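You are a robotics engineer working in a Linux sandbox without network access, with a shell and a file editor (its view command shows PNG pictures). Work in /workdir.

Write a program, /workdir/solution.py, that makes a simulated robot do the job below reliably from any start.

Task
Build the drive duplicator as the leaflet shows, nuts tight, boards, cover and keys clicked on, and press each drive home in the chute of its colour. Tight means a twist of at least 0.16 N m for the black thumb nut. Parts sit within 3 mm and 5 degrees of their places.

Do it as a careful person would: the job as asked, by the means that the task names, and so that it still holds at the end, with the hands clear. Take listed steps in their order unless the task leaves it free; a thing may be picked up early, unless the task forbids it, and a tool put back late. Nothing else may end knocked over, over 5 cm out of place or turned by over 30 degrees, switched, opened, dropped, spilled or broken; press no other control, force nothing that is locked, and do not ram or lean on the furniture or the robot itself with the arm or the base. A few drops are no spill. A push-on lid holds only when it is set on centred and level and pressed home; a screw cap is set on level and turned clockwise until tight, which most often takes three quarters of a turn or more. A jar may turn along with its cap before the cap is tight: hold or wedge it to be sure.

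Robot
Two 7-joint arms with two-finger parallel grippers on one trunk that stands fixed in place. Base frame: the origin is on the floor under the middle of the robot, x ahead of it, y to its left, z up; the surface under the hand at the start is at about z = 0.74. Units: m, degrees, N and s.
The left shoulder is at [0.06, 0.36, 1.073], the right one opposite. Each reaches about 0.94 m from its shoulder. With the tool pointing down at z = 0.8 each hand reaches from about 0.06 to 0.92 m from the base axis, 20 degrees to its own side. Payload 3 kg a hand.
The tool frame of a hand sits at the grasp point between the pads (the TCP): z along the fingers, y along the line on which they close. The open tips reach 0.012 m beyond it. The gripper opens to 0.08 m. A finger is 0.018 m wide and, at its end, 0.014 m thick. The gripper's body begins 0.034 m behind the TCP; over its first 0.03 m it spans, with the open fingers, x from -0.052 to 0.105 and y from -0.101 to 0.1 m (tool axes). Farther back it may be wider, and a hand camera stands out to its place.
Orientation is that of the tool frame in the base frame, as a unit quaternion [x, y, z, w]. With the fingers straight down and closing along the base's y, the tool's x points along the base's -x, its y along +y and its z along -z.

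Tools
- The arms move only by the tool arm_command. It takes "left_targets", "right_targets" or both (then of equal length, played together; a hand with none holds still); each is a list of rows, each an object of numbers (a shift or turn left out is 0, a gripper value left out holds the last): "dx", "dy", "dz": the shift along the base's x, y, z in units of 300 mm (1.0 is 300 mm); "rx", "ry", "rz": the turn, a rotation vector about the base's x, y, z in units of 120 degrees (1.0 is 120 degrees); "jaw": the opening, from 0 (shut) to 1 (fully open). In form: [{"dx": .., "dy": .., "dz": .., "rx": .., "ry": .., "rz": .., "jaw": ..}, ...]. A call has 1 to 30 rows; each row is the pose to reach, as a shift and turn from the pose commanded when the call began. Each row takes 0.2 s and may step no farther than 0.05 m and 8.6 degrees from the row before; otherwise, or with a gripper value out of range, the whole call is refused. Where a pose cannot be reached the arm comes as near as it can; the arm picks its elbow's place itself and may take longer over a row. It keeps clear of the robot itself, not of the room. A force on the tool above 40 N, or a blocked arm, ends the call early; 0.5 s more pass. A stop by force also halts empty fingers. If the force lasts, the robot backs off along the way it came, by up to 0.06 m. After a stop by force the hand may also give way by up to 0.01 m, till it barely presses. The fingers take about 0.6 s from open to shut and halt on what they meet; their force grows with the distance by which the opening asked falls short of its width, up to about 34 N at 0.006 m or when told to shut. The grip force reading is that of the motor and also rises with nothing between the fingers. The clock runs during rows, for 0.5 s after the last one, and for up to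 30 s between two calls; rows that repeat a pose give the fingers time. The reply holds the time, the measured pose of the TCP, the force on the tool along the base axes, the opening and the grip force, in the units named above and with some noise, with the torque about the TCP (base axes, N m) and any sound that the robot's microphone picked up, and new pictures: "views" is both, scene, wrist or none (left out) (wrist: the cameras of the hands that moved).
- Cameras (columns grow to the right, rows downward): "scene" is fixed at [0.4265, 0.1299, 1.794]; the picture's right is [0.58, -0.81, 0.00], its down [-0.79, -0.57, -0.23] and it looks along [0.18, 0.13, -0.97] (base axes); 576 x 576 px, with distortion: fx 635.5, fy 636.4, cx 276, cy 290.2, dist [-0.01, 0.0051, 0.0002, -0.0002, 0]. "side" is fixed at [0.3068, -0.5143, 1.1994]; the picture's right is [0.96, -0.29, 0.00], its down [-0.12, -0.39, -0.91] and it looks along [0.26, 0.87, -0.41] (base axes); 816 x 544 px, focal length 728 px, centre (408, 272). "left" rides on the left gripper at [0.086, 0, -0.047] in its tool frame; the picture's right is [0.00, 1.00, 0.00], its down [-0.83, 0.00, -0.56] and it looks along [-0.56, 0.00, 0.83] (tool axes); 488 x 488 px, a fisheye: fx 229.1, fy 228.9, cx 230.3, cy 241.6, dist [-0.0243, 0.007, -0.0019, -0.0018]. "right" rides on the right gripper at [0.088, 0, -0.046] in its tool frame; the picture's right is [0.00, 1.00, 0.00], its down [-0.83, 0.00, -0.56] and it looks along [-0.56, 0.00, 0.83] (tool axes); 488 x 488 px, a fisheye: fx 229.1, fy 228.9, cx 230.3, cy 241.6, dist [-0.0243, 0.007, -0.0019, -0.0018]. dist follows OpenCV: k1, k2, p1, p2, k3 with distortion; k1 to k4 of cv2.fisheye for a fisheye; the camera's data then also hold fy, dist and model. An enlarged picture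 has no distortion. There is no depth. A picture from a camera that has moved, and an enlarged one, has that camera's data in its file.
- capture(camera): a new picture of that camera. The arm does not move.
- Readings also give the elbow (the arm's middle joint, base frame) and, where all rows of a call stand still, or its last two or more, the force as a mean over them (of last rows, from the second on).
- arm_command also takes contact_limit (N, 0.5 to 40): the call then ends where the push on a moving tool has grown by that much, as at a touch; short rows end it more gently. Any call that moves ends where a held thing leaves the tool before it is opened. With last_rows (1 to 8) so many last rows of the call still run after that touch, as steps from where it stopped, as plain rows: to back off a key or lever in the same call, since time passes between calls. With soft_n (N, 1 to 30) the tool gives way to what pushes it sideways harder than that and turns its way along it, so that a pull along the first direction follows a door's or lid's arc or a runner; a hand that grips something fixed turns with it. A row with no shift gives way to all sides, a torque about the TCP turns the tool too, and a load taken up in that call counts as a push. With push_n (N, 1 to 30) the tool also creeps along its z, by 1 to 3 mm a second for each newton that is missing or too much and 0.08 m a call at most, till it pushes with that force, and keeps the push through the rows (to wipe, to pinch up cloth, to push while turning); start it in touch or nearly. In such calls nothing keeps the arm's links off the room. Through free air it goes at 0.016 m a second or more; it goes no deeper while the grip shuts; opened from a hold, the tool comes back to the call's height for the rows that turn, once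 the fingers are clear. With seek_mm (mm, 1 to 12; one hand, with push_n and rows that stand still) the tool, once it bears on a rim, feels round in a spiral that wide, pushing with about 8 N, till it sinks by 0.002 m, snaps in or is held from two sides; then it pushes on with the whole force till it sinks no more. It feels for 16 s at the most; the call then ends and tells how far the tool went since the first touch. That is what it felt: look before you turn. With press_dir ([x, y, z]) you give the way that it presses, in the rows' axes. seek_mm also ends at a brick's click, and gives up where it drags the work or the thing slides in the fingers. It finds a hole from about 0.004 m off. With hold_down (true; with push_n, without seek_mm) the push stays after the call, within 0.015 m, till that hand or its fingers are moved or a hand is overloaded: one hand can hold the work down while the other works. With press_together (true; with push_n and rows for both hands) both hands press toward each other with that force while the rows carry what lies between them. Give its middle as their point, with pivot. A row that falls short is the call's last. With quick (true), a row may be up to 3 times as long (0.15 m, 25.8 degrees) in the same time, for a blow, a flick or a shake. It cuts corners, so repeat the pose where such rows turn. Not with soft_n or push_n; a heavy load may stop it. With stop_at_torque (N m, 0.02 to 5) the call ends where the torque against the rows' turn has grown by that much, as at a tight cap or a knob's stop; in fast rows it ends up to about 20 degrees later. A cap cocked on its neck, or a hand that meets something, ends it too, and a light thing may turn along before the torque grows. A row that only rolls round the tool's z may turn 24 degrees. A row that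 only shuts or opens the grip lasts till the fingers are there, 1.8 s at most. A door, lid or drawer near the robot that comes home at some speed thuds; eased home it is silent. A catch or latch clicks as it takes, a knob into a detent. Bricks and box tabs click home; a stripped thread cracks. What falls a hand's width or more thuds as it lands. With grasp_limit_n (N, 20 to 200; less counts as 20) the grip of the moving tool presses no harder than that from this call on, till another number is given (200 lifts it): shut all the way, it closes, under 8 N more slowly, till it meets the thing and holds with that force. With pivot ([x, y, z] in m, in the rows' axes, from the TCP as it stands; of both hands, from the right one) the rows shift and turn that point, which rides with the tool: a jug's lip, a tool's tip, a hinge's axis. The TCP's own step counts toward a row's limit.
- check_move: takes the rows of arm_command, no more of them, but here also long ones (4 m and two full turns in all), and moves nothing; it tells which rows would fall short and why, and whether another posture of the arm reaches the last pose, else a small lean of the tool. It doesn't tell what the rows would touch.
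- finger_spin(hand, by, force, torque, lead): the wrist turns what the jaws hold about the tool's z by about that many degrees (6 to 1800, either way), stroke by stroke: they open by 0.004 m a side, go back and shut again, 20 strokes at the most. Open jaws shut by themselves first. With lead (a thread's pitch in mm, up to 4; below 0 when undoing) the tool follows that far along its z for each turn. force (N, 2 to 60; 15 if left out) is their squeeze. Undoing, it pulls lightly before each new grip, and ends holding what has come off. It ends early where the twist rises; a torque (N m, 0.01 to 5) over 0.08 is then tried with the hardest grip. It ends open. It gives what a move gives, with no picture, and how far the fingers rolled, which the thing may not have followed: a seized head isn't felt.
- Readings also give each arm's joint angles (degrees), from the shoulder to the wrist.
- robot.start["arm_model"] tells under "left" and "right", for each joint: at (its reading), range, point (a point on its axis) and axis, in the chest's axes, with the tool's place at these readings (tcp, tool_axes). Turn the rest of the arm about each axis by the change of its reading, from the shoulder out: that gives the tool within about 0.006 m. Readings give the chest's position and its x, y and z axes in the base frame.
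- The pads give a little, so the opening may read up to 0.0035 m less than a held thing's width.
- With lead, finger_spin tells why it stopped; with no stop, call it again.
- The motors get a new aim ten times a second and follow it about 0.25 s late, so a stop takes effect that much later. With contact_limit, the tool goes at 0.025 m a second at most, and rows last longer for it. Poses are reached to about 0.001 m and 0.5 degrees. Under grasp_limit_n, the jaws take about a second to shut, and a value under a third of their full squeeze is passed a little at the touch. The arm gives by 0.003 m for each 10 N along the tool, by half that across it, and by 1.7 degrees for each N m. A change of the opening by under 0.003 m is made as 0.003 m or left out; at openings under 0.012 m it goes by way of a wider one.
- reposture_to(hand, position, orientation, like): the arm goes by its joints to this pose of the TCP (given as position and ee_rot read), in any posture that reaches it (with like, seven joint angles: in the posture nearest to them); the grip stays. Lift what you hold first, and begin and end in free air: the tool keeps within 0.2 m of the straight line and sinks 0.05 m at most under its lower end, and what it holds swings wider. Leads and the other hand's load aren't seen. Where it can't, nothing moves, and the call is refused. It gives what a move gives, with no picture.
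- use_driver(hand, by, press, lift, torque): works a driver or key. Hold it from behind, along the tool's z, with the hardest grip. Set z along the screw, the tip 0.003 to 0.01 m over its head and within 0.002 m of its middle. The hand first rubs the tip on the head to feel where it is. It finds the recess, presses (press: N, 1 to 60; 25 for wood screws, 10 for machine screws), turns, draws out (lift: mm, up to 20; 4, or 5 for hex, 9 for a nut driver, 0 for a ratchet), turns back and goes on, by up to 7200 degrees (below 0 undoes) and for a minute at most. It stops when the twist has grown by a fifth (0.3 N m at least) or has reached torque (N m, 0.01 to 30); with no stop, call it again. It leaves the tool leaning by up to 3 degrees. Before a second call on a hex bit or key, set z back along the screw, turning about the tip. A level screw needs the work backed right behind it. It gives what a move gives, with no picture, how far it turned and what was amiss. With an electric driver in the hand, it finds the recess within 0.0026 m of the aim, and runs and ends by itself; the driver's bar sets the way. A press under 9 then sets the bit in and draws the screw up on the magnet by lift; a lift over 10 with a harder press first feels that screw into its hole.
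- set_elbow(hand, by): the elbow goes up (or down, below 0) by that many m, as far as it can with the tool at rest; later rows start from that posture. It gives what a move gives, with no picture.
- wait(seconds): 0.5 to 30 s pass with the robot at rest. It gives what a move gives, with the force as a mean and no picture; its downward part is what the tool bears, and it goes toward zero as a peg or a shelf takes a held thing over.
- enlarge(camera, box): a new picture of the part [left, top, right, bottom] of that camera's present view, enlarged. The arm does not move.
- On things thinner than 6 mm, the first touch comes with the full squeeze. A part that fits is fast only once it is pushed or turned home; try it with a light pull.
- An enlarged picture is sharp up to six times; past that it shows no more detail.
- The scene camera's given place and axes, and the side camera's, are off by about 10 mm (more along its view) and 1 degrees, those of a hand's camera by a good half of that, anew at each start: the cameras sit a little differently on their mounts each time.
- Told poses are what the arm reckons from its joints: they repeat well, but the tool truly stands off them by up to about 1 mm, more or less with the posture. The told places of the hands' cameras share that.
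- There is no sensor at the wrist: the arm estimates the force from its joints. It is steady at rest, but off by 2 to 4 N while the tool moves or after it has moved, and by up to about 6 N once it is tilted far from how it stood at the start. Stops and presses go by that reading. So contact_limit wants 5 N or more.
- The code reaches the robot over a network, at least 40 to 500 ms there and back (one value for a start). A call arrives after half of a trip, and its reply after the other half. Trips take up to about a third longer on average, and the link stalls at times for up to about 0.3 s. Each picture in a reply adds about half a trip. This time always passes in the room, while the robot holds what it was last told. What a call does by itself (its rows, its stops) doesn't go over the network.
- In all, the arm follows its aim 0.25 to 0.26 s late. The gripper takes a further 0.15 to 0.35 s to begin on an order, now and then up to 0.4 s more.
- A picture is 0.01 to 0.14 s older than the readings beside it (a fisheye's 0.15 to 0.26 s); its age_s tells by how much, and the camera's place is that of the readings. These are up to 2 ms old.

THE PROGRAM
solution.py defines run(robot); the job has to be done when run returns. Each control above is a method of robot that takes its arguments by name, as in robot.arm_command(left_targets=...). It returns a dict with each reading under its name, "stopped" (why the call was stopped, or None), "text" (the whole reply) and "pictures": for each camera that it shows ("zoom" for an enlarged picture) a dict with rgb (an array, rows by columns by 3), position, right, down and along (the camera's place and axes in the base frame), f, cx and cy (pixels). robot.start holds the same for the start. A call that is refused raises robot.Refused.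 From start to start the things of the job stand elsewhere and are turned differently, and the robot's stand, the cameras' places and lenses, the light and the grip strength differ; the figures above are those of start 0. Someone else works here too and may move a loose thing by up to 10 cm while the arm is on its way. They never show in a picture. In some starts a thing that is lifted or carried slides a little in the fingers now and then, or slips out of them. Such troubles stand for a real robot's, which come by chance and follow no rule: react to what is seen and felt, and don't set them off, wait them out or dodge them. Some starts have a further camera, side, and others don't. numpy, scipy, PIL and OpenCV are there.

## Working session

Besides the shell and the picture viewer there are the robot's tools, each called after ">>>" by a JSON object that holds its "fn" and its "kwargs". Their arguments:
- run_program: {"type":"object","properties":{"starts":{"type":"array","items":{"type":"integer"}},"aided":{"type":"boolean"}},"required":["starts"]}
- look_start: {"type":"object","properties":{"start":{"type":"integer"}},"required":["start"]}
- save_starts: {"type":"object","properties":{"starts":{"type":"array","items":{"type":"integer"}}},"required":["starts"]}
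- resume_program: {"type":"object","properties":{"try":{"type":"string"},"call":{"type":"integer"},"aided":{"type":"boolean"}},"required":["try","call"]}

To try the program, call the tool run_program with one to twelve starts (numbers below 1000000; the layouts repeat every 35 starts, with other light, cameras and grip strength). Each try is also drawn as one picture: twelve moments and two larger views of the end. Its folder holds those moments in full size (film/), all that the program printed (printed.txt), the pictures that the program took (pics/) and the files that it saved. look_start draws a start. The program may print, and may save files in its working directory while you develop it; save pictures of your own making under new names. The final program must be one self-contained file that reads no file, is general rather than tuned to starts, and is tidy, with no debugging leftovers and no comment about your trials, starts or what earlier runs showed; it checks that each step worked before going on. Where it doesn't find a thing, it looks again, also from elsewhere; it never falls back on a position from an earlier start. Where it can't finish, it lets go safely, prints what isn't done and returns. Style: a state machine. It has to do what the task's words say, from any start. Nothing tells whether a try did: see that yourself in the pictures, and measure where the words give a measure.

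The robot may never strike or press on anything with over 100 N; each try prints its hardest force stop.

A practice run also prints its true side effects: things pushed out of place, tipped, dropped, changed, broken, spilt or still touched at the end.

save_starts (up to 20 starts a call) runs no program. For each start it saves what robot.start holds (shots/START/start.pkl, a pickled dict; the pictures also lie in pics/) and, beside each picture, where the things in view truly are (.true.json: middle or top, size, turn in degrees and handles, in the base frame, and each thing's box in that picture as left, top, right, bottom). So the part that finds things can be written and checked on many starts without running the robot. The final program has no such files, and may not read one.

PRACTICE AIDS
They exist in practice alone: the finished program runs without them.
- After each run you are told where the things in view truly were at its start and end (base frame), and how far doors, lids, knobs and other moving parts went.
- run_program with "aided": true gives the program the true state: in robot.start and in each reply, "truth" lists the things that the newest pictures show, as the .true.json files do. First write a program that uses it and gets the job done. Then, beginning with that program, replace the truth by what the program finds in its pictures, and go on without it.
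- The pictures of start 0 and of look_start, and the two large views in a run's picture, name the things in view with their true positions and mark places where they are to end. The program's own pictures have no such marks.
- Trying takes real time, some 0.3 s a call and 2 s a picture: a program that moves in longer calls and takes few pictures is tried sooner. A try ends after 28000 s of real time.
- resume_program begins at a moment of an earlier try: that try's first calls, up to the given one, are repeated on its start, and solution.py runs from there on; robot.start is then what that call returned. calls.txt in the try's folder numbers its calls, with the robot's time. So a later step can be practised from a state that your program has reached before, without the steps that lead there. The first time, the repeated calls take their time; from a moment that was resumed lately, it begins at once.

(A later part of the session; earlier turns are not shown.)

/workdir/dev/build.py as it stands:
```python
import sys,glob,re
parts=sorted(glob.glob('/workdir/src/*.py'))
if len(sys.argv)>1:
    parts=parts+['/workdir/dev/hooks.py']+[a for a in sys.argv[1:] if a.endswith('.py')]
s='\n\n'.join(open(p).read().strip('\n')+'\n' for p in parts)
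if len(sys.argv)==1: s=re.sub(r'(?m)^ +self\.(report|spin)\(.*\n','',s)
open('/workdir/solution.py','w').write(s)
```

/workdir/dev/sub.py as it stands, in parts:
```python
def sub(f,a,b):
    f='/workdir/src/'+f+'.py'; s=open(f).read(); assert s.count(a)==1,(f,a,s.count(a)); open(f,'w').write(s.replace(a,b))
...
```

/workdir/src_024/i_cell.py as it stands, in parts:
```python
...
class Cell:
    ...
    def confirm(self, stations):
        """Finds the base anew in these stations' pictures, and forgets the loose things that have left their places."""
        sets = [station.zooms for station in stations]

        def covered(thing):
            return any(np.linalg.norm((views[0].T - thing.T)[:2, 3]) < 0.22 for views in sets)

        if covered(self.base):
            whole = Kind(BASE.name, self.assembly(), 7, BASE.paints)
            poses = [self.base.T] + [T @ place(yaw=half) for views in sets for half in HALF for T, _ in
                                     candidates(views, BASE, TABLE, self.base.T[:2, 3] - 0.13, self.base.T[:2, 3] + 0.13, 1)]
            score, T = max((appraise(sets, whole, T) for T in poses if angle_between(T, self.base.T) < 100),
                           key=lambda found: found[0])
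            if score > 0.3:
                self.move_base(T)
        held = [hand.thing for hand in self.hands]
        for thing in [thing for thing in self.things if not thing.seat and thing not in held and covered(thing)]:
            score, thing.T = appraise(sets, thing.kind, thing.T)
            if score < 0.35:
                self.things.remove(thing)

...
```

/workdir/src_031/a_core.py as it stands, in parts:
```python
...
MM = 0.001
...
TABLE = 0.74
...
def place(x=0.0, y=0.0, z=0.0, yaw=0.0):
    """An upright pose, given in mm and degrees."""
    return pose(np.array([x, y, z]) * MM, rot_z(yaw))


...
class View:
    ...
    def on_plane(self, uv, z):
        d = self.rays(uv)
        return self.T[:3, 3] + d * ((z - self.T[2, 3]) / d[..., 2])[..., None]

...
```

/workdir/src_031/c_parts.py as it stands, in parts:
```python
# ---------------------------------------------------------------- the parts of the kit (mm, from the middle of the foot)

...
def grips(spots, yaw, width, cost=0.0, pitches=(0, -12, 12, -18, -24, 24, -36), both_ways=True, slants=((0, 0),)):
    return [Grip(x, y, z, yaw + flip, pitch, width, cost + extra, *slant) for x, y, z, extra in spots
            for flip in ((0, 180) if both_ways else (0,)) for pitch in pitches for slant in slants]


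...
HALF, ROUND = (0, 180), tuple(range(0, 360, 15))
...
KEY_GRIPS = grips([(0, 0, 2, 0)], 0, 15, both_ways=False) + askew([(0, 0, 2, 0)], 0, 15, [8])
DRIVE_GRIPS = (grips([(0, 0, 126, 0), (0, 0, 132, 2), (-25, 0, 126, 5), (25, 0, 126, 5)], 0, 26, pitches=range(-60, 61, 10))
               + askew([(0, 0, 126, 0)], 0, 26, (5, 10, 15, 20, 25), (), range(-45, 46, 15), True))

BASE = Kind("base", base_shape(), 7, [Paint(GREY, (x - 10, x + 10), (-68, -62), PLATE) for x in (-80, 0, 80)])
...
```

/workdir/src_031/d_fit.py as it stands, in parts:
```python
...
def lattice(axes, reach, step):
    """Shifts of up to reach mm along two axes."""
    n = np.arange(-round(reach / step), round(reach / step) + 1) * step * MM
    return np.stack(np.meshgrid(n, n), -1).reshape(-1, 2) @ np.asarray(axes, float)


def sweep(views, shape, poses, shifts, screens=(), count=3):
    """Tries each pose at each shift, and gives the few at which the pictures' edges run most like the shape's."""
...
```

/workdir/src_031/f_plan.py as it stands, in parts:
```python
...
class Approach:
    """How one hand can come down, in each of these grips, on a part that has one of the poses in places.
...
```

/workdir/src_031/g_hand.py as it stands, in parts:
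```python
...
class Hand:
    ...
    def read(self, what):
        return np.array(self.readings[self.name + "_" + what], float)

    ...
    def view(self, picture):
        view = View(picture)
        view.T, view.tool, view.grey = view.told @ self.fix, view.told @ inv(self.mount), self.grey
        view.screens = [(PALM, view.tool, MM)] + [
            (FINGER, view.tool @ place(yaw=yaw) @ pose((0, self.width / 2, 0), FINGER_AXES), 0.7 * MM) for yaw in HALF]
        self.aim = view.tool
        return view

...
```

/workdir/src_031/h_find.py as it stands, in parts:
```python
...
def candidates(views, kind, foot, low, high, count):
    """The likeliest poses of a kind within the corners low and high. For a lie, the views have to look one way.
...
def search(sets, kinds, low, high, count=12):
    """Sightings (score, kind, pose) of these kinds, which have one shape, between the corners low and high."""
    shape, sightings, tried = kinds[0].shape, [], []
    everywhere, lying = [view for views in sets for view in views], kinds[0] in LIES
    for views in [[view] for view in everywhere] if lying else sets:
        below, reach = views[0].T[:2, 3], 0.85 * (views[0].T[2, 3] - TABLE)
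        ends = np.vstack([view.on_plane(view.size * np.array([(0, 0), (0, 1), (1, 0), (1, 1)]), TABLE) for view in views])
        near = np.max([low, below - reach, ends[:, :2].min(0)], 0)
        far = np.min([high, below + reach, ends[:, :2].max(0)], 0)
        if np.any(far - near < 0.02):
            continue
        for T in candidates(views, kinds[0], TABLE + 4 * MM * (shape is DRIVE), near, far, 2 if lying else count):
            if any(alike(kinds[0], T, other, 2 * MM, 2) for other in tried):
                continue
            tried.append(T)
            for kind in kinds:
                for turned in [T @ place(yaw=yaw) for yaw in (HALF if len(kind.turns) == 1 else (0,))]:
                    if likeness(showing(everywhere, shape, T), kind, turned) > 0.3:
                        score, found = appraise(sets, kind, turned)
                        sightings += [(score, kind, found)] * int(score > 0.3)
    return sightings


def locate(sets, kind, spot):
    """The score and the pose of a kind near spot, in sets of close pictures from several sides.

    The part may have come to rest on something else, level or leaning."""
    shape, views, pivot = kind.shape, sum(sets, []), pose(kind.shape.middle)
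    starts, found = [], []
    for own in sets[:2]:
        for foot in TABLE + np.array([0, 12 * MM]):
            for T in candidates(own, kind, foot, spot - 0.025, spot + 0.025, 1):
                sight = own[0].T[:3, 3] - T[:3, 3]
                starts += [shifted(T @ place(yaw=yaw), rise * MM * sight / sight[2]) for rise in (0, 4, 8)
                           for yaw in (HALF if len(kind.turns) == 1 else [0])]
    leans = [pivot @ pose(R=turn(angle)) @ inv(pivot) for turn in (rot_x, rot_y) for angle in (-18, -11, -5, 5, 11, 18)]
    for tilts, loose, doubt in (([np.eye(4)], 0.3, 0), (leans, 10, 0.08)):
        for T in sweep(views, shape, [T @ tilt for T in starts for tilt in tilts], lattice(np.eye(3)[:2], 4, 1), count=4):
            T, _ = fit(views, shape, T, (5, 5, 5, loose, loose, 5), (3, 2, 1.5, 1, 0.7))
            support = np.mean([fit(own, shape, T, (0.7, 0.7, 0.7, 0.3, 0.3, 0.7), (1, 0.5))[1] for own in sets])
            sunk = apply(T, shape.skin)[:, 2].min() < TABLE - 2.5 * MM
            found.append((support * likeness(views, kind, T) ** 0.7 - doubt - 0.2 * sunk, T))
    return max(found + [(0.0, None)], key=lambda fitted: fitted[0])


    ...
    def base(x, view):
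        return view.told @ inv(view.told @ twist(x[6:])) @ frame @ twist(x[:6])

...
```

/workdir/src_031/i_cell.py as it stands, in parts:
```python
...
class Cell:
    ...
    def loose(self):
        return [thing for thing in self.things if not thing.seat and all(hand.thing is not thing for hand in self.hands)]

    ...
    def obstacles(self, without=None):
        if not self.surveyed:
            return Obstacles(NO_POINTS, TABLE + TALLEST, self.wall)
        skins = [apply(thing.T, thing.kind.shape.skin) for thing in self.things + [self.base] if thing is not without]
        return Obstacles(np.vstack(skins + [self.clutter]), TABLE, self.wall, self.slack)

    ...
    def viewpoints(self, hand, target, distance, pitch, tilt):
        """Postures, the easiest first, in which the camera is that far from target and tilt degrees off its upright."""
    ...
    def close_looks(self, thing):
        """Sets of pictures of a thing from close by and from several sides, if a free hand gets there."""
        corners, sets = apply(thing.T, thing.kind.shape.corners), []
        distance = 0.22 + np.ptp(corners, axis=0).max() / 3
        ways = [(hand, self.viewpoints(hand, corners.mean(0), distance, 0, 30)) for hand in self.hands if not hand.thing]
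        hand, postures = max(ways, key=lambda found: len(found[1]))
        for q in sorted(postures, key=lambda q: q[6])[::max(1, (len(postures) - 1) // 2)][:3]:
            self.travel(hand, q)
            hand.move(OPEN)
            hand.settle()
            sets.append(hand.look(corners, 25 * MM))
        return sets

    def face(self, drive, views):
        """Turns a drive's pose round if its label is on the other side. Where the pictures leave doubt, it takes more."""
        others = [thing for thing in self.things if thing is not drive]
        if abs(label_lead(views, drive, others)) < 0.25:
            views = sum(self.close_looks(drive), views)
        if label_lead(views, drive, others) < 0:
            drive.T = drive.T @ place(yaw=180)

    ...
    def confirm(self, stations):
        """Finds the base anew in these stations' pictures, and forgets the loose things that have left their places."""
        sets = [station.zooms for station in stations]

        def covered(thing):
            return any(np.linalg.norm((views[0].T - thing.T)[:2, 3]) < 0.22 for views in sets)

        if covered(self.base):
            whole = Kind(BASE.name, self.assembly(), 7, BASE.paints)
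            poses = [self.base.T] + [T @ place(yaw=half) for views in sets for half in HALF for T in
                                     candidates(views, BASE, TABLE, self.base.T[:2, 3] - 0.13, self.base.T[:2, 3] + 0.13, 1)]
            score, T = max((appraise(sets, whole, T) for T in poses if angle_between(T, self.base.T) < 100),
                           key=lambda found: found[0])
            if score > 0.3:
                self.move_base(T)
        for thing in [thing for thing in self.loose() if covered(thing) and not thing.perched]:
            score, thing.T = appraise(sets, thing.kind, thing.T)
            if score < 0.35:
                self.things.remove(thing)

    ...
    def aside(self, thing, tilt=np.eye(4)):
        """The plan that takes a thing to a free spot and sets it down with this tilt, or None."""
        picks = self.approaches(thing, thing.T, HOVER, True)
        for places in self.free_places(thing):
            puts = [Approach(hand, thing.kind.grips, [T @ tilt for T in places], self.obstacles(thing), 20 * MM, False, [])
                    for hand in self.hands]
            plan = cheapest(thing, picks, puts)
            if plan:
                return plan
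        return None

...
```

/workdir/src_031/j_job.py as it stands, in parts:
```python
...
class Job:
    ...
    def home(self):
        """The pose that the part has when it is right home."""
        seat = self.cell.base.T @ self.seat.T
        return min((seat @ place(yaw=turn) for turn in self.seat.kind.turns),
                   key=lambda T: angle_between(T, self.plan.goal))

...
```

```bash
cd /workdir; cat src/g_hand.py; cat dev/hooks.py; cat dev/e0.py
```

```text
# ---------------------------------------------------------------- one hand with its camera

def finger_shape():
    """One finger, standing on its side: x away from the other finger, y along the tool's z."""
    s = Shape()
    s.solids.append(Solid([(0, -45), (27, -45), (14, 12), (0, 12)], -10.5, 10.5))
    return s.done()


def palm_shape():
    s = Shape()
    s.solids.append(Solid(rectangle(-20, 20, -102, 102), -110, -34))
    return s.done()


def pads_shape():
    """The edges of the black pads that the camera sees when the fingers are open."""
    s, front = Shape(0.7), (1, 0, 0)
    s.solids = PALM.solids
    for side in (-1, 1):
        s.edge((8.8, side * 49, -3.5), (8.8, side * 49, 8), front, front)
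        s.edge((8.8, side * 41, 9.3), (8.8, side * 48, 9.3), front, front)
        s.edge((7.5, side * 48.8, -5), (-7, side * 48.8, -5), -UP, -UP)
        s.edge((-8.8, side * 41, -5.25), (-8.8, side * 47.5, -5.25), -UP, -UP)
    return s.done()


GIVE = 0.4 * MM
TOUCH = 7.0
FINGER, PALM = finger_shape(), palm_shape()
PADS = pads_shape()
FINGER_AXES = np.array([[0.0, 0, 1], [1, 0, 0], [0, 1, 0]])


class Trouble(Exception):
    """A step did not go as it should."""


class Hand:
    def __init__(self, robot, name, readings):
        self.robot, self.name, self.readings = robot, name, readings
        self.arm = Arm(name, robot.start)
        self.lens = View(robot.start["pictures"][name])
        self.mount = inv(self.pose) @ self.lens.told
        self.fix, self.grey, self.levels = np.eye(4), PLATE_TONES, [TABLE]
        self.aim, self.jaw = self.pose, OPEN
        self.thing, self.grip, self.hold, self.clicks = None, None, None, 0

    def read(self, what):
        return np.array(self.readings[self.name + "_" + what], float)

    @property
    def pose(self):
        return pose(self.read("position"), Rotation.from_quat(self.read("ee_rot")).as_matrix())

    @property
    def posture(self):
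        return self.read("joint angles")

    @property
    def width(self):
        return float(self.read("grip_width"))

    @property
    def load(self):
        return (self.thing.kind.shape, self.hold) if self.thing else None

    def call(self, control, **arguments):
        try:
            reply = getattr(self.robot, control)(**arguments)
        except self.robot.Refused as refusal:
            raise Trouble(f"{control} was refused: {refusal}")
        self.readings.update(reply)
        self.clicks += len(re.findall(r"heard:.*(snap|click)", reply["text"]))
        return reply

    def move(self, *goals, step=30 * MM, turn=7.0, rest=0, **options):
        """Goes straight through these poses; a number among them is an opening. Gives why it stopped short, or None."""
        path = [(self.aim, self.jaw)]
        for goal in goals:
            start, jaw = path[-1]
            if np.ndim(goal):
                length = np.linalg.norm(goal[:3, 3] - start[:3, 3])
                n = math.ceil(max(length / step, angle_between(start, goal) / turn, 0.1))
                path += [(blend(start, goal, (i + 1) / n), jaw) for i in range(n)]
            else:
                path.append((start, float(np.clip(goal, 0, OPEN))))
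        path = path[1:] + path[-1:] * rest
        for first in range(0, len(path), 30):
            rows = []
            for T, self.jaw in path[first:first + 30]:
                numbers = np.r_[(T[:3, 3] - self.aim[:3, 3]) / 0.3, np.degrees(rotvec(T @ inv(self.aim))) / 120,
                                self.jaw / OPEN]
                rows.append(dict(zip(("dx", "dy", "dz", "rx", "ry", "rz", "jaw"), numbers.tolist())))
            stopped = self.call("arm_command", **{self.name + "_targets": rows}, **options)["stopped"]
            self.aim = self.pose if stopped or "push_n" in options else T
            if stopped:
                return stopped
        return None

    def lift(self, by, **options):
        return self.move(shifted(self.aim, by * UP), **options)

    def descend(self, T, axis=UP):
        """Goes level to above the pose T, and gently down to it along axis. Gives why it stopped short, or None."""
        above = shifted(T, max(0.0, self.aim[2, 3] - T[2, 3]) * axis / axis[2])
        return self.move(above) or self.move(T, step=4 * MM, contact_limit=TOUCH)

    def push(self, force):
        """Presses down harder and harder, until a click or this force, and eases off again.

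        The arm gives outward under the load, so its aim is led inward as it goes down."""
        start, idle, depth = self.aim, self.read("ft_force")[2], 0.0
        down = 0.28 * unit((self.arm.shoulder - start[:3, 3]) * [1, 1, 0]) - UP
        while not self.clicks and depth < 35 * MM:
            missing = force - (self.read("ft_force")[2] - np.clip(idle, -3, 3))
            depth += np.clip(missing, 1, 12) * GIVE
            if self.move(shifted(start, depth * down), step=2 * MM, rest=2) or missing < 1:
                break
        self.move(pose(self.pose[:3, 3], start[:3, :3]), step=4 * MM, rest=1)

    def feel(self):
        """Bears lightly on the part and feels round for the way in. The closing touch takes the push off."""
        self.move(rest=2, push_n=10, press_dir=[0, 0, -1], seek_mm=4)
        self.lift(-8 * MM, step=2 * MM, contact_limit=5)

    def twist(self, end, stroke, loose, torque):
        """Grips, turns clockwise by stroke to the pose end, and opens. Gives whether this torque ended the turn."""
        self.move(end @ place(yaw=-stroke), 0, turn=17)
        stopped = self.move(end, turn=12, stop_at_torque=torque)
        self.move(loose, rest=1)
        return "torque" in (stopped or "")

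    def swing(self, q, splits=2):
        """Goes by the joints to the posture q, if need be in stages. Gives why it stopped short, or None."""
        T = self.arm.chain(q)[2][0]
        try:
            stopped = self.call("reposture_to", hand=self.name, position=T[:3, 3].tolist(), like=list(map(float, q)),
                                orientation=Rotation.from_matrix(T[:3, :3]).as_quat().tolist())["stopped"]
        except Trouble:
            if not splits:
                raise
            return self.swing((self.posture + q) / 2, splits - 1) or self.swing(q, splits - 1)
        self.aim = self.pose
        return stopped

    def settle(self):
        self.call("wait", seconds=0.5)

    def view(self, picture):
        view = View(picture)
        view.T, view.tool, view.grey = view.told @ self.fix, view.told @ inv(self.mount), self.grey
        view.screens = [(PALM, view.tool, MM)] + [
            (FINGER, view.tool @ place(yaw=yaw) @ pose((0, self.width / 2, 0), FINGER_AXES), 0.7 * MM) for yaw in HALF]
        self.aim = view.tool
        return view

    def capture(self):
        return self.view(self.call("capture", camera=self.name)["pictures"][self.name])

    def enlarge(self, middle, half):
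        half = int(np.clip(half, 41, 170))
        x, y = np.clip(middle, half, self.lens.size - half).astype(int).tolist()
        return self.view(self.call("enlarge", camera=self.name, box=[x - half, y - half, x + half, y + half])
                         ["pictures"]["zoom"])

    def look(self, points, margin=6 * MM, widest=200):
        """Enlarged pictures that together show these points, none over widest pixels of the camera's own."""
        self.lens.T = self.pose @ self.mount @ self.fix
        uv = self.lens.project(points)
        edge = margin * self.lens.f[0] / np.linalg.norm(points - self.lens.T[:3, 3], axis=1).min()
        span = np.ptp(uv, axis=0) + 1
        tile = ((uv - uv.min(0)) / span * np.ceil(span / widest)).astype(int) @ [1, 100]
        return [self.enlarge((part.min(0) + part.max(0)) / 2, np.ptp(part, axis=0).max() / 2 + edge)
                for part in (uv[tile == number] for number in np.unique(tile)) if len(part) > len(uv) / 30]

import pickle, time, os
NAMES={'duplicator base':BASE,'orange drive chute':ORANGE_CHUTE,'teal drive chute':TEAL_CHUTE,'clamp bar':CLAMP,'connector board':CONNECTOR,'target drive':ORANGE_DRIVE,'source drive':TEAL_DRIVE,'black thumb nut':NUT,'switch board':SWITCH,'display module':DISPLAY,'switch cover':COVER,'white key cap':WHITE_KEY,'red key cap':RED_KEY,'yellow key cap':YELLOW_KEY}
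def things_of(tr): return [Thing(NAMES[t['name']],pose([*t['centre'][:2],t['foot_top_z'][0]],rot_z(t['yaw']))) for t in tr if t['name'] in NAMES]
class DEV:
    n=0; calls=0; tag='x'; truth={}; log=open('log.txt','w'); t0=time.time(); seen=[]; keep=True; survey=True; all={}
def note(*a):
    print(*[np.round(x,2) if isinstance(x,np.ndarray) else ('%.2f'%x if isinstance(x,float) else x) for x in a],file=DEV.log,flush=True)
def extra(r):
    return ' | '.join(l for l in r['text'].split('\n') if l.strip() and not l.startswith(('left_','right_','chest','clock','left joints','right joints','stops so','hardest','stopped in')))
_call=Hand.call
def call(self,control,**a):
    try: r=_call(self,control,**a)
    except Trouble as e:
        note('   REFUSED',control,str(e)[:200]); raise
    DEV.calls+=1
    if 'truth' in r:
        DEV.seen=r['truth']; DEV.all.update({(t['name'],round(t['centre'][0]*20),round(t['centre'][1]*20)):t for t in DEV.seen})
    if control not in('enlarge','capture','wait') and (DEV.tag!='tighten' or extra(r) and 'torque' not in extra(r) or r['stopped'] and 'torque' not in r['stopped']):
        o={k:v for k,v in a.items() if k not in('hand','position','orientation','like') and 'targets' not in k}
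        note('   #%d %.1f %s %s'%(DEV.calls,r['clock'],self.name[0],control[:4]),o or '',np.round(self.pose[:3,3]*1000,1),'F',np.round(self.read('ft_force'),1),'w%.1f'%(self.width*1000),'g%.0f'%self.read('gripper_force'),extra(r)[:400],*(['STOP:',r['stopped'][:90]] if r['stopped'] else []))
    return r
Hand.call=call
_view=Hand.view
def view(self,picture):
    v=_view(self,picture); v.n=DEV.n
    if DEV.keep and (DEV.tag!='survey' or DEV.survey):
        pic=dict(picture); pic['rgb']=cv2.imencode('.webp',np.ascontiguousarray(pic['rgb']),[cv2.IMWRITE_WEBP_QUALITY,101 if DEV.keep=='exact' else 97])[1]
        pickle.dump(dict(tag=DEV.tag,cam=self.name,pic=pic,fix=self.fix,tool=v.tool,w=self.width,truth=DEV.seen,screens=[(s is PALM,T,g) for s,T,g in v.screens]),open('p%03d_%s.pkl'%(DEV.n,DEV.tag),'wb'))
    DEV.n+=1
    return v
Hand.view=view

def true_pose(kind,T):
    c=[t for t in DEV.seen if NAMES.get(t['name']) is kind.part]
    if not c: return None
    m=apply(T,kind.shape.middle); t=min(c,key=lambda t:np.linalg.norm(np.subtract(t['centre'],m)))
    d=(np.r_[t['centre'][:2],t['foot_top_z'][0]]-np.r_[m[:2],T[2,3]])/MM
    y=0. if kind.round else min((wrap(t['yaw']-yaw_of(T)+u) for u in kind.turns),key=abs)
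    return 'true-est %s y%.1f foot%.1f'%(np.round(d,1),y,(t['foot_top_z'][0]-TABLE)/MM)
def report(self,what,T,*a):
    note(' ',what,*a,true_pose(self.plan.thing.kind,T) or '',*(['base',true_pose(BASE,self.cell.base.T)] if what=='align' else []))
Job.report=report
def _wrap(name):
    f=getattr(Job,name)
    def g(self,*a):
        DEV.tag=name
        if name=='sight':
            p=self.plan; note('==',form(p.thing.kind),'->',self.seat.name if self.seat else 'spot',p.hand.name,'cost',float(p.cost),'w',p.grip.width*1e3,'at',(p.grip.T[:3,3]/MM).round(0),'z',p.grip.T[:3,2],'askew',round(angle_between(p.grip.T,p.grip.first)),'call',DEV.calls,'pic',DEV.n,'t %.0f'%(time.time()-DEV.t0))
        try: return f(self,*a)
        except Trouble as e:
            note('!! TROUBLE in',name,':',e); raise
        except Exception as e:
            import traceback; note('!! EXCEPTION in',name,':',repr(e),traceback.format_exc()); raise
    g.__name__=name
    setattr(Job,name,g)
for _n in ('survey','choose','sight','pick','carry','set_down','align','insert','tighten','inspect','press','recover','put_aside','let_go','seat_part','review','finish','resurvey'):
    if hasattr(Job,_n): _wrap(_n)

import hashlib
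KINDS={k.name:k for k in NAMES.values()}
def cache_file(st):
    return '/workdir/dev/cache/%s.pkl'%hashlib.md5(repr(np.round(np.r_[st['left_position'],st['right_position'],st['pictures']['scene']['position']],3).tolist()).encode()).hexdigest()[:10]
def cached_survey():
    _survey=Cell.survey
    def survey(self):
        st=self.hands[0].robot.start
        f=cache_file(st)
        if not os.path.exists(f):
            _survey(self)
            pickle.dump(dict(things=[(t.kind.name,t.T) for t in [self.base]+self.things],clutter=self.clutter,wall=self.wall,hands=[(h.fix,h.grey) for h in self.hands]),open(f,'wb'))
            return
        C=pickle.load(open(f,'rb')); self.base,*self.things=[Thing(KINDS[n],T) for n,T in C['things']]
        self.clutter,self.wall,self.surveyed=C['clutter'],C['wall'],True
        for h,(h.fix,h.grey) in zip(self.hands,C['hands']): pass
    Cell.survey=survey
def in_base(kind,T):
    b=[t for t in DEV.seen if 'base' in t['name']]; c=[t for t in DEV.seen if NAMES.get(t['name']) is kind.part]
    if not b or not c: return ''
    t=min(c,key=lambda t:np.linalg.norm(np.subtract(t['centre'],T[:3,3]))); B=pose([*b[0]['centre'][:2],TABLE],rot_z(b[0]['yaw']))
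    return 'inB %s y%.1f'%(np.round(apply(inv(B),[*t['centre'][:2],t['foot_top_z'][0]])/MM,1),wrap(t['yaw']-b[0]['yaw']))
def report(self,what,T,*a):
    k=self.thing.kind
    if what=='base': self.support=a[0]; return
    note(' ',what,*a,true_pose(k,T) or '',*(['base',true_pose(BASE,self.cell.base.T)] if what in('align','spin') else [in_base(k,T)] if what!='sight' else []))
Job.report=report

def spin(self,tight,end):
    if len(tight)==29: note('  spin early stops',[i for i,t in enumerate(tight) if t])
    if len(tight)>29:
        DEV.seen=self.hand.call("enlarge",camera=self.hand.name,box=[130,200,330,400]).get("truth",[])
        note('  spin',len(tight),tight[-1],[t["yaw"] for t in DEV.seen if ("nut" in t["name"] or "clamp" in t["name"]) and np.linalg.norm(np.subtract(t["centre"],end[:3,3]))<0.03])
Job.spin=spin
_recover=Job.recover
def recover(self):
    k=self.thing.kind.part if self.thing else None; DEV.all={}
    try: return _recover(self)
    finally:
        note('!! after recover:',[(t['name'],[round(c*1000) for c in t['centre']],t['yaw'],t['tilt']) for t in DEV.all.values() if NAMES.get(t['name']) is k or t['tilt']>3],'missing',[m.name for m in self.cell.missing()] if self.cell.base else '')
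recover.__name__='recover'; Job.recover=recover

def form(k): return k.name+('' if k not in LIES else '/L%d'%[l for l in LIES if l.part is k.part].index(k))
_examine=Cell.examine
def examine(self,thing):
    tag=DEV.tag; DEV.tag='examine'; was=(form(thing.kind),(thing.T[:2,3]*1e3).round(0),DEV.n); t0=time.time(); ok=_examine(self,thing); DEV.tag=tag
    t=[t for t in DEV.seen if NAMES.get(t['name']) is thing.kind.part and np.linalg.norm(np.subtract(t['centre'][:2],thing.T[:2,3]))<0.04]
    note('!! examine',*was,'->',ok,form(thing.kind),'z%.1f t%.0f y%.0f'%((thing.T[2,3]-TABLE)*1e3,math.degrees(math.acos(min(1,thing.T[2,2]))),yaw_of(thing.T)),'P'*thing.perched,'true',[(x['tilt'],x['yaw'],round((x['centre'][2]-TABLE)*1e3)) for x in t],'%.0fs'%(time.time()-t0))
    return ok
Cell.examine=examine

_face=Cell.face
def face(self,drive,views):
    n=DEV.n; lead=label_lead(views,drive,[t for t in self.things if t is not drive]); _face(self,drive,views)
    t=[t for t in DEV.all.values() if NAMES.get(t['name']) is drive.kind and np.linalg.norm(np.subtract(t['centre'][:2],drive.T[:2,3]))<0.02]
    note('!! face',drive.kind.name,'lead %.2f'%lead,'pics',DEV.n-n,'err',[round(wrap(x['yaw']-yaw_of(drive.T))) for x in t])
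Cell.face=face
_plan=Cell.plan
def plan(self,seats):
    if not self.slack:
        DEV.plans=getattr(DEV,'plans',0)+1
        pickle.dump(dict(things=[(form(t.kind),t.T,SEATS.index(t.seat) if t.seat else None,t.relays,t.perched) for t in [self.base]+self.things],clutter=self.clutter if DEV.plans==1 else None,wall=self.wall,mishaps=self.mishaps,seats=[SEATS.index(s) for s in seats],hands=[(h.fix,h.grey) for h in self.hands]),open('cell%02d.pkl'%DEV.plans,'wb'))
        if DEV.plans==1: note('!! wall %.3f'%self.wall,'clutter',len(self.clutter))
    return _plan(self,seats)
Cell.plan=plan
```

```bash
cd /workdir; python3 - <<'E'
exec(open('/workdir/dev/sub.py').read())
sub('c_parts','# ---------------------------------------------------------------- the parts of the kit (mm, from the middle of the foot)','# ---------------------------------------------------------------- the kit\'s parts (mm, from the middle of the foot)')
sub('c_parts','DRIVE_GRIPS = (grips([(0, 0, 126, 0), (0, 0, 132, 2), (-25, 0, 126, 5), (25, 0, 126, 5)], 0, 26, pitches=range(-60, 61, 10))',
 'DRIVE_GRIPS = (grips([(0, 0, 126, 0), (0, 0, 132, 2), (-25, 0, 126, 5), (25, 0, 126, 5)], 0, 26,\n                     pitches=range(-60, 61, 10))')
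sub('h_find','        ends = np.vstack([view.on_plane(view.size * np.array([(0, 0), (0, 1), (1, 0), (1, 1)]), TABLE) for view in views])',
 '        frame = np.array([(0, 0), (0, 1), (1, 0), (1, 1)])\n        ends = np.vstack([view.on_plane(view.size * frame, TABLE) for view in views])')
sub('h_find','        for T in sweep(views, shape, [T @ tilt for T in starts for tilt in tilts], lattice(np.eye(3)[:2], 4, 1), count=4):',
 '        tilted = [T @ tilt for T in starts for tilt in tilts]\n        for T in sweep(views, shape, tilted, lattice(np.eye(3)[:2], 4, 1), count=4):')
sub('i_cell','        return [thing for thing in self.things if not thing.seat and all(hand.thing is not thing for hand in self.hands)]',
 '        held = [hand.thing for hand in self.hands]\n        return [thing for thing in self.things if not thing.seat and thing not in held]')
sub('i_cell','        ways = [(hand, self.viewpoints(hand, corners.mean(0), distance, 0, 30)) for hand in self.hands if not hand.thing]',
 '        ways = [(hand, self.viewpoints(hand, corners.mean(0), distance, 0, 30))\n                for hand in self.hands if not hand.thing]')
sub('i_cell','Where the pictures leave doubt, it takes more."""','In doubt, it takes more pictures."""')
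sub('i_cell','''            poses = [self.base.T] + [T @ place(yaw=half) for views in sets for half in HALF for T in
                                     candidates(views, BASE, TABLE, self.base.T[:2, 3] - 0.13, self.base.T[:2, 3] + 0.13, 1)]
''','''            low, high = self.base.T[:2, 3] - 0.13, self.base.T[:2, 3] + 0.13
            poses = [self.base.T] + [T @ place(yaw=half) for views in sets for half in HALF
                                     for T in candidates(views, BASE, TABLE, low, high, 1)]
''')
sub('i_cell','''            puts = [Approach(hand, thing.kind.grips, [T @ tilt for T in places], self.obstacles(thing), 20 * MM, False, [])
                    for hand in self.hands]
''','''            tilted = [T @ tilt for T in places]
            puts = [Approach(hand, thing.kind.grips, tilted, self.obstacles(thing), 20 * MM, False, [])
                    for hand in self.hands]
''')
s=open('/workdir/src/a_core.py').read()
doc='''"""Builds the drive duplicator and presses the drives home.

The hand cameras find the parts by fitting models of their edges. A planner picks the hand, the grip and a clear way
for each part, and the state machine Job takes it to its seat, clicks or screws it on, and checks the result.
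"""
'''
open('/workdir/src/a_core.py','w').write(doc+s)
E
awk 'length>120{print FILENAME": "FNR": "length}' src/*.py; grep -n "class Thing" -A14 src/*.py; sed -n 140,190p src/h_find.py; cat /tmp/f0 /tmp/f1 | cut -c1-200
```

```text
src/f_plan.py:27:class Thing:
src/f_plan.py-28-    def __init__(self, kind, T):
src/f_plan.py-29-        self.kind, self.T, self.seat, self.relays, self.perched = kind, T, None, 0, False
src/f_plan.py-30-
src/f_plan.py-31-
src/f_plan.py-32-class Obstacles:
src/f_plan.py-33-    """Points that the arm keeps away from, together with the table and the wall on the left.
src/f_plan.py-34-
src/f_plan.py-35-    With slack, the hand's body and the links may use up the margins that their models have."""
src/f_plan.py-36-
src/f_plan.py-37-    def __init__(self, points, table, wall, slack=0.0):
src/f_plan.py-38-        self.points, self.table, self.wall, self.slack = points, table, wall, slack
src/f_plan.py-39-        self.tall = points[points[:, 2] > table + 0.06]
src/f_plan.py-40-
src/f_plan.py-41-    def near(self, T, reach):
    return np.mean([score for score, _ in fits[:2]]), fits[0][1]


def search(sets, kinds, low, high, count=12):
    """Sightings (score, kind, pose) of these kinds, which have one shape, between the corners low and high."""
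    shape, sightings, tried = kinds[0].shape, [], []
    everywhere, lying = [view for views in sets for view in views], kinds[0] in LIES
    for views in [[view] for view in everywhere] if lying else sets:
        below, reach = views[0].T[:2, 3], 0.85 * (views[0].T[2, 3] - TABLE)
        frame = np.array([(0, 0), (0, 1), (1, 0), (1, 1)])
        ends = np.vstack([view.on_plane(view.size * frame, TABLE) for view in views])
        near = np.max([low, below - reach, ends[:, :2].min(0)], 0)
        far = np.min([high, below + reach, ends[:, :2].max(0)], 0)
        if np.any(far - near < 0.02):
            continue
        for T in candidates(views, kinds[0], TABLE + 4 * MM * (shape is DRIVE), near, far, 2 if lying else count):
            if any(alike(kinds[0], T, other, 2 * MM, 2) for other in tried):
                continue
            tried.append(T)
            for kind in kinds:
                for turned in [T @ place(yaw=yaw) for yaw in (HALF if len(kind.turns) == 1 else (0,))]:
                    if likeness(showing(everywhere, shape, T), kind, turned) > 0.3:
                        score, found = appraise(sets, kind, turned)
                        sightings += [(score, kind, found)] * int(score > 0.3)
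    return sightings


def locate(sets, kind, spot):
    """The score and the pose of a kind near spot, in sets of close pictures from several sides.

    The part may have come to rest on something else, level or leaning."""
    shape, views, pivot = kind.shape, sum(sets, []), pose(kind.shape.middle)
    starts, found = [], []
    for own in sets[:2]:
        for foot in TABLE + np.array([0, 12 * MM]):
            for T in candidates(own, kind, foot, spot - 0.025, spot + 0.025, 1):
                sight = own[0].T[:3, 3] - T[:3, 3]
                starts += [shifted(T @ place(yaw=yaw), rise * MM * sight / sight[2]) for rise in (0, 4, 8)
                           for yaw in (HALF if len(kind.turns) == 1 else [0])]
    leans = [pivot @ pose(R=turn(angle)) @ inv(pivot) for turn in (rot_x, rot_y) for angle in (-18, -11, -5, 5, 11, 18)]
    for tilts, loose, doubt in (([np.eye(4)], 0.3, 0), (leans, 10, 0.08)):
        tilted = [T @ tilt for T in starts for tilt in tilts]
        for T in sweep(views, shape, tilted, lattice(np.eye(3)[:2], 4, 1), count=4):
            T, _ = fit(views, shape, T, (5, 5, 5, loose, loose, 5), (3, 2, 1.5, 1, 0.7))
            support = np.mean([fit(own, shape, T, (0.7, 0.7, 0.7, 0.3, 0.3, 0.7), (1, 0.5))[1] for own in sets])
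            sunk = apply(T, shape.skin)[:, 2].min() < TABLE - 2.5 * MM
            found.append((support * likeness(views, kind, T) ** 0.7 - doubt - 0.2 * sunk, T))
    return max(found + [(0.0, None)], key=lambda fitted: fitted[0])


def label_lead(views, drive, others):
0 base [0.64 0.28] -87 wall 0.70 * ~connector_board:17 ~teal_drive:0 ~thumb_nut:25/7 ~switch_board:17 cover:8
   survey off orange drive [ 1.605 -4.836  0.27 ] -1.6378429960340952
1 base [0.68 0.13] -92 wall 0.54 * ~clamp_bar:11 ~thumb_nut:8 cover:8 teal_drive:22/9
```

```bash
cd /workdir; pkill -f feas2; sleep 1; python3 dev/build.py dev/e0.py; python3 -c "import ast;ast.parse(open('solution.py').read())"
free -m; df -h /workdir | tail -1; du -sh runs
```

```text
               total        used        free      shared  buff/cache   available
Mem:            3984         433        3289          13         551        3551
Swap:              0           0           0
/dev/vda        252G  9.6G   72G  12% /
7.9G	runs
```

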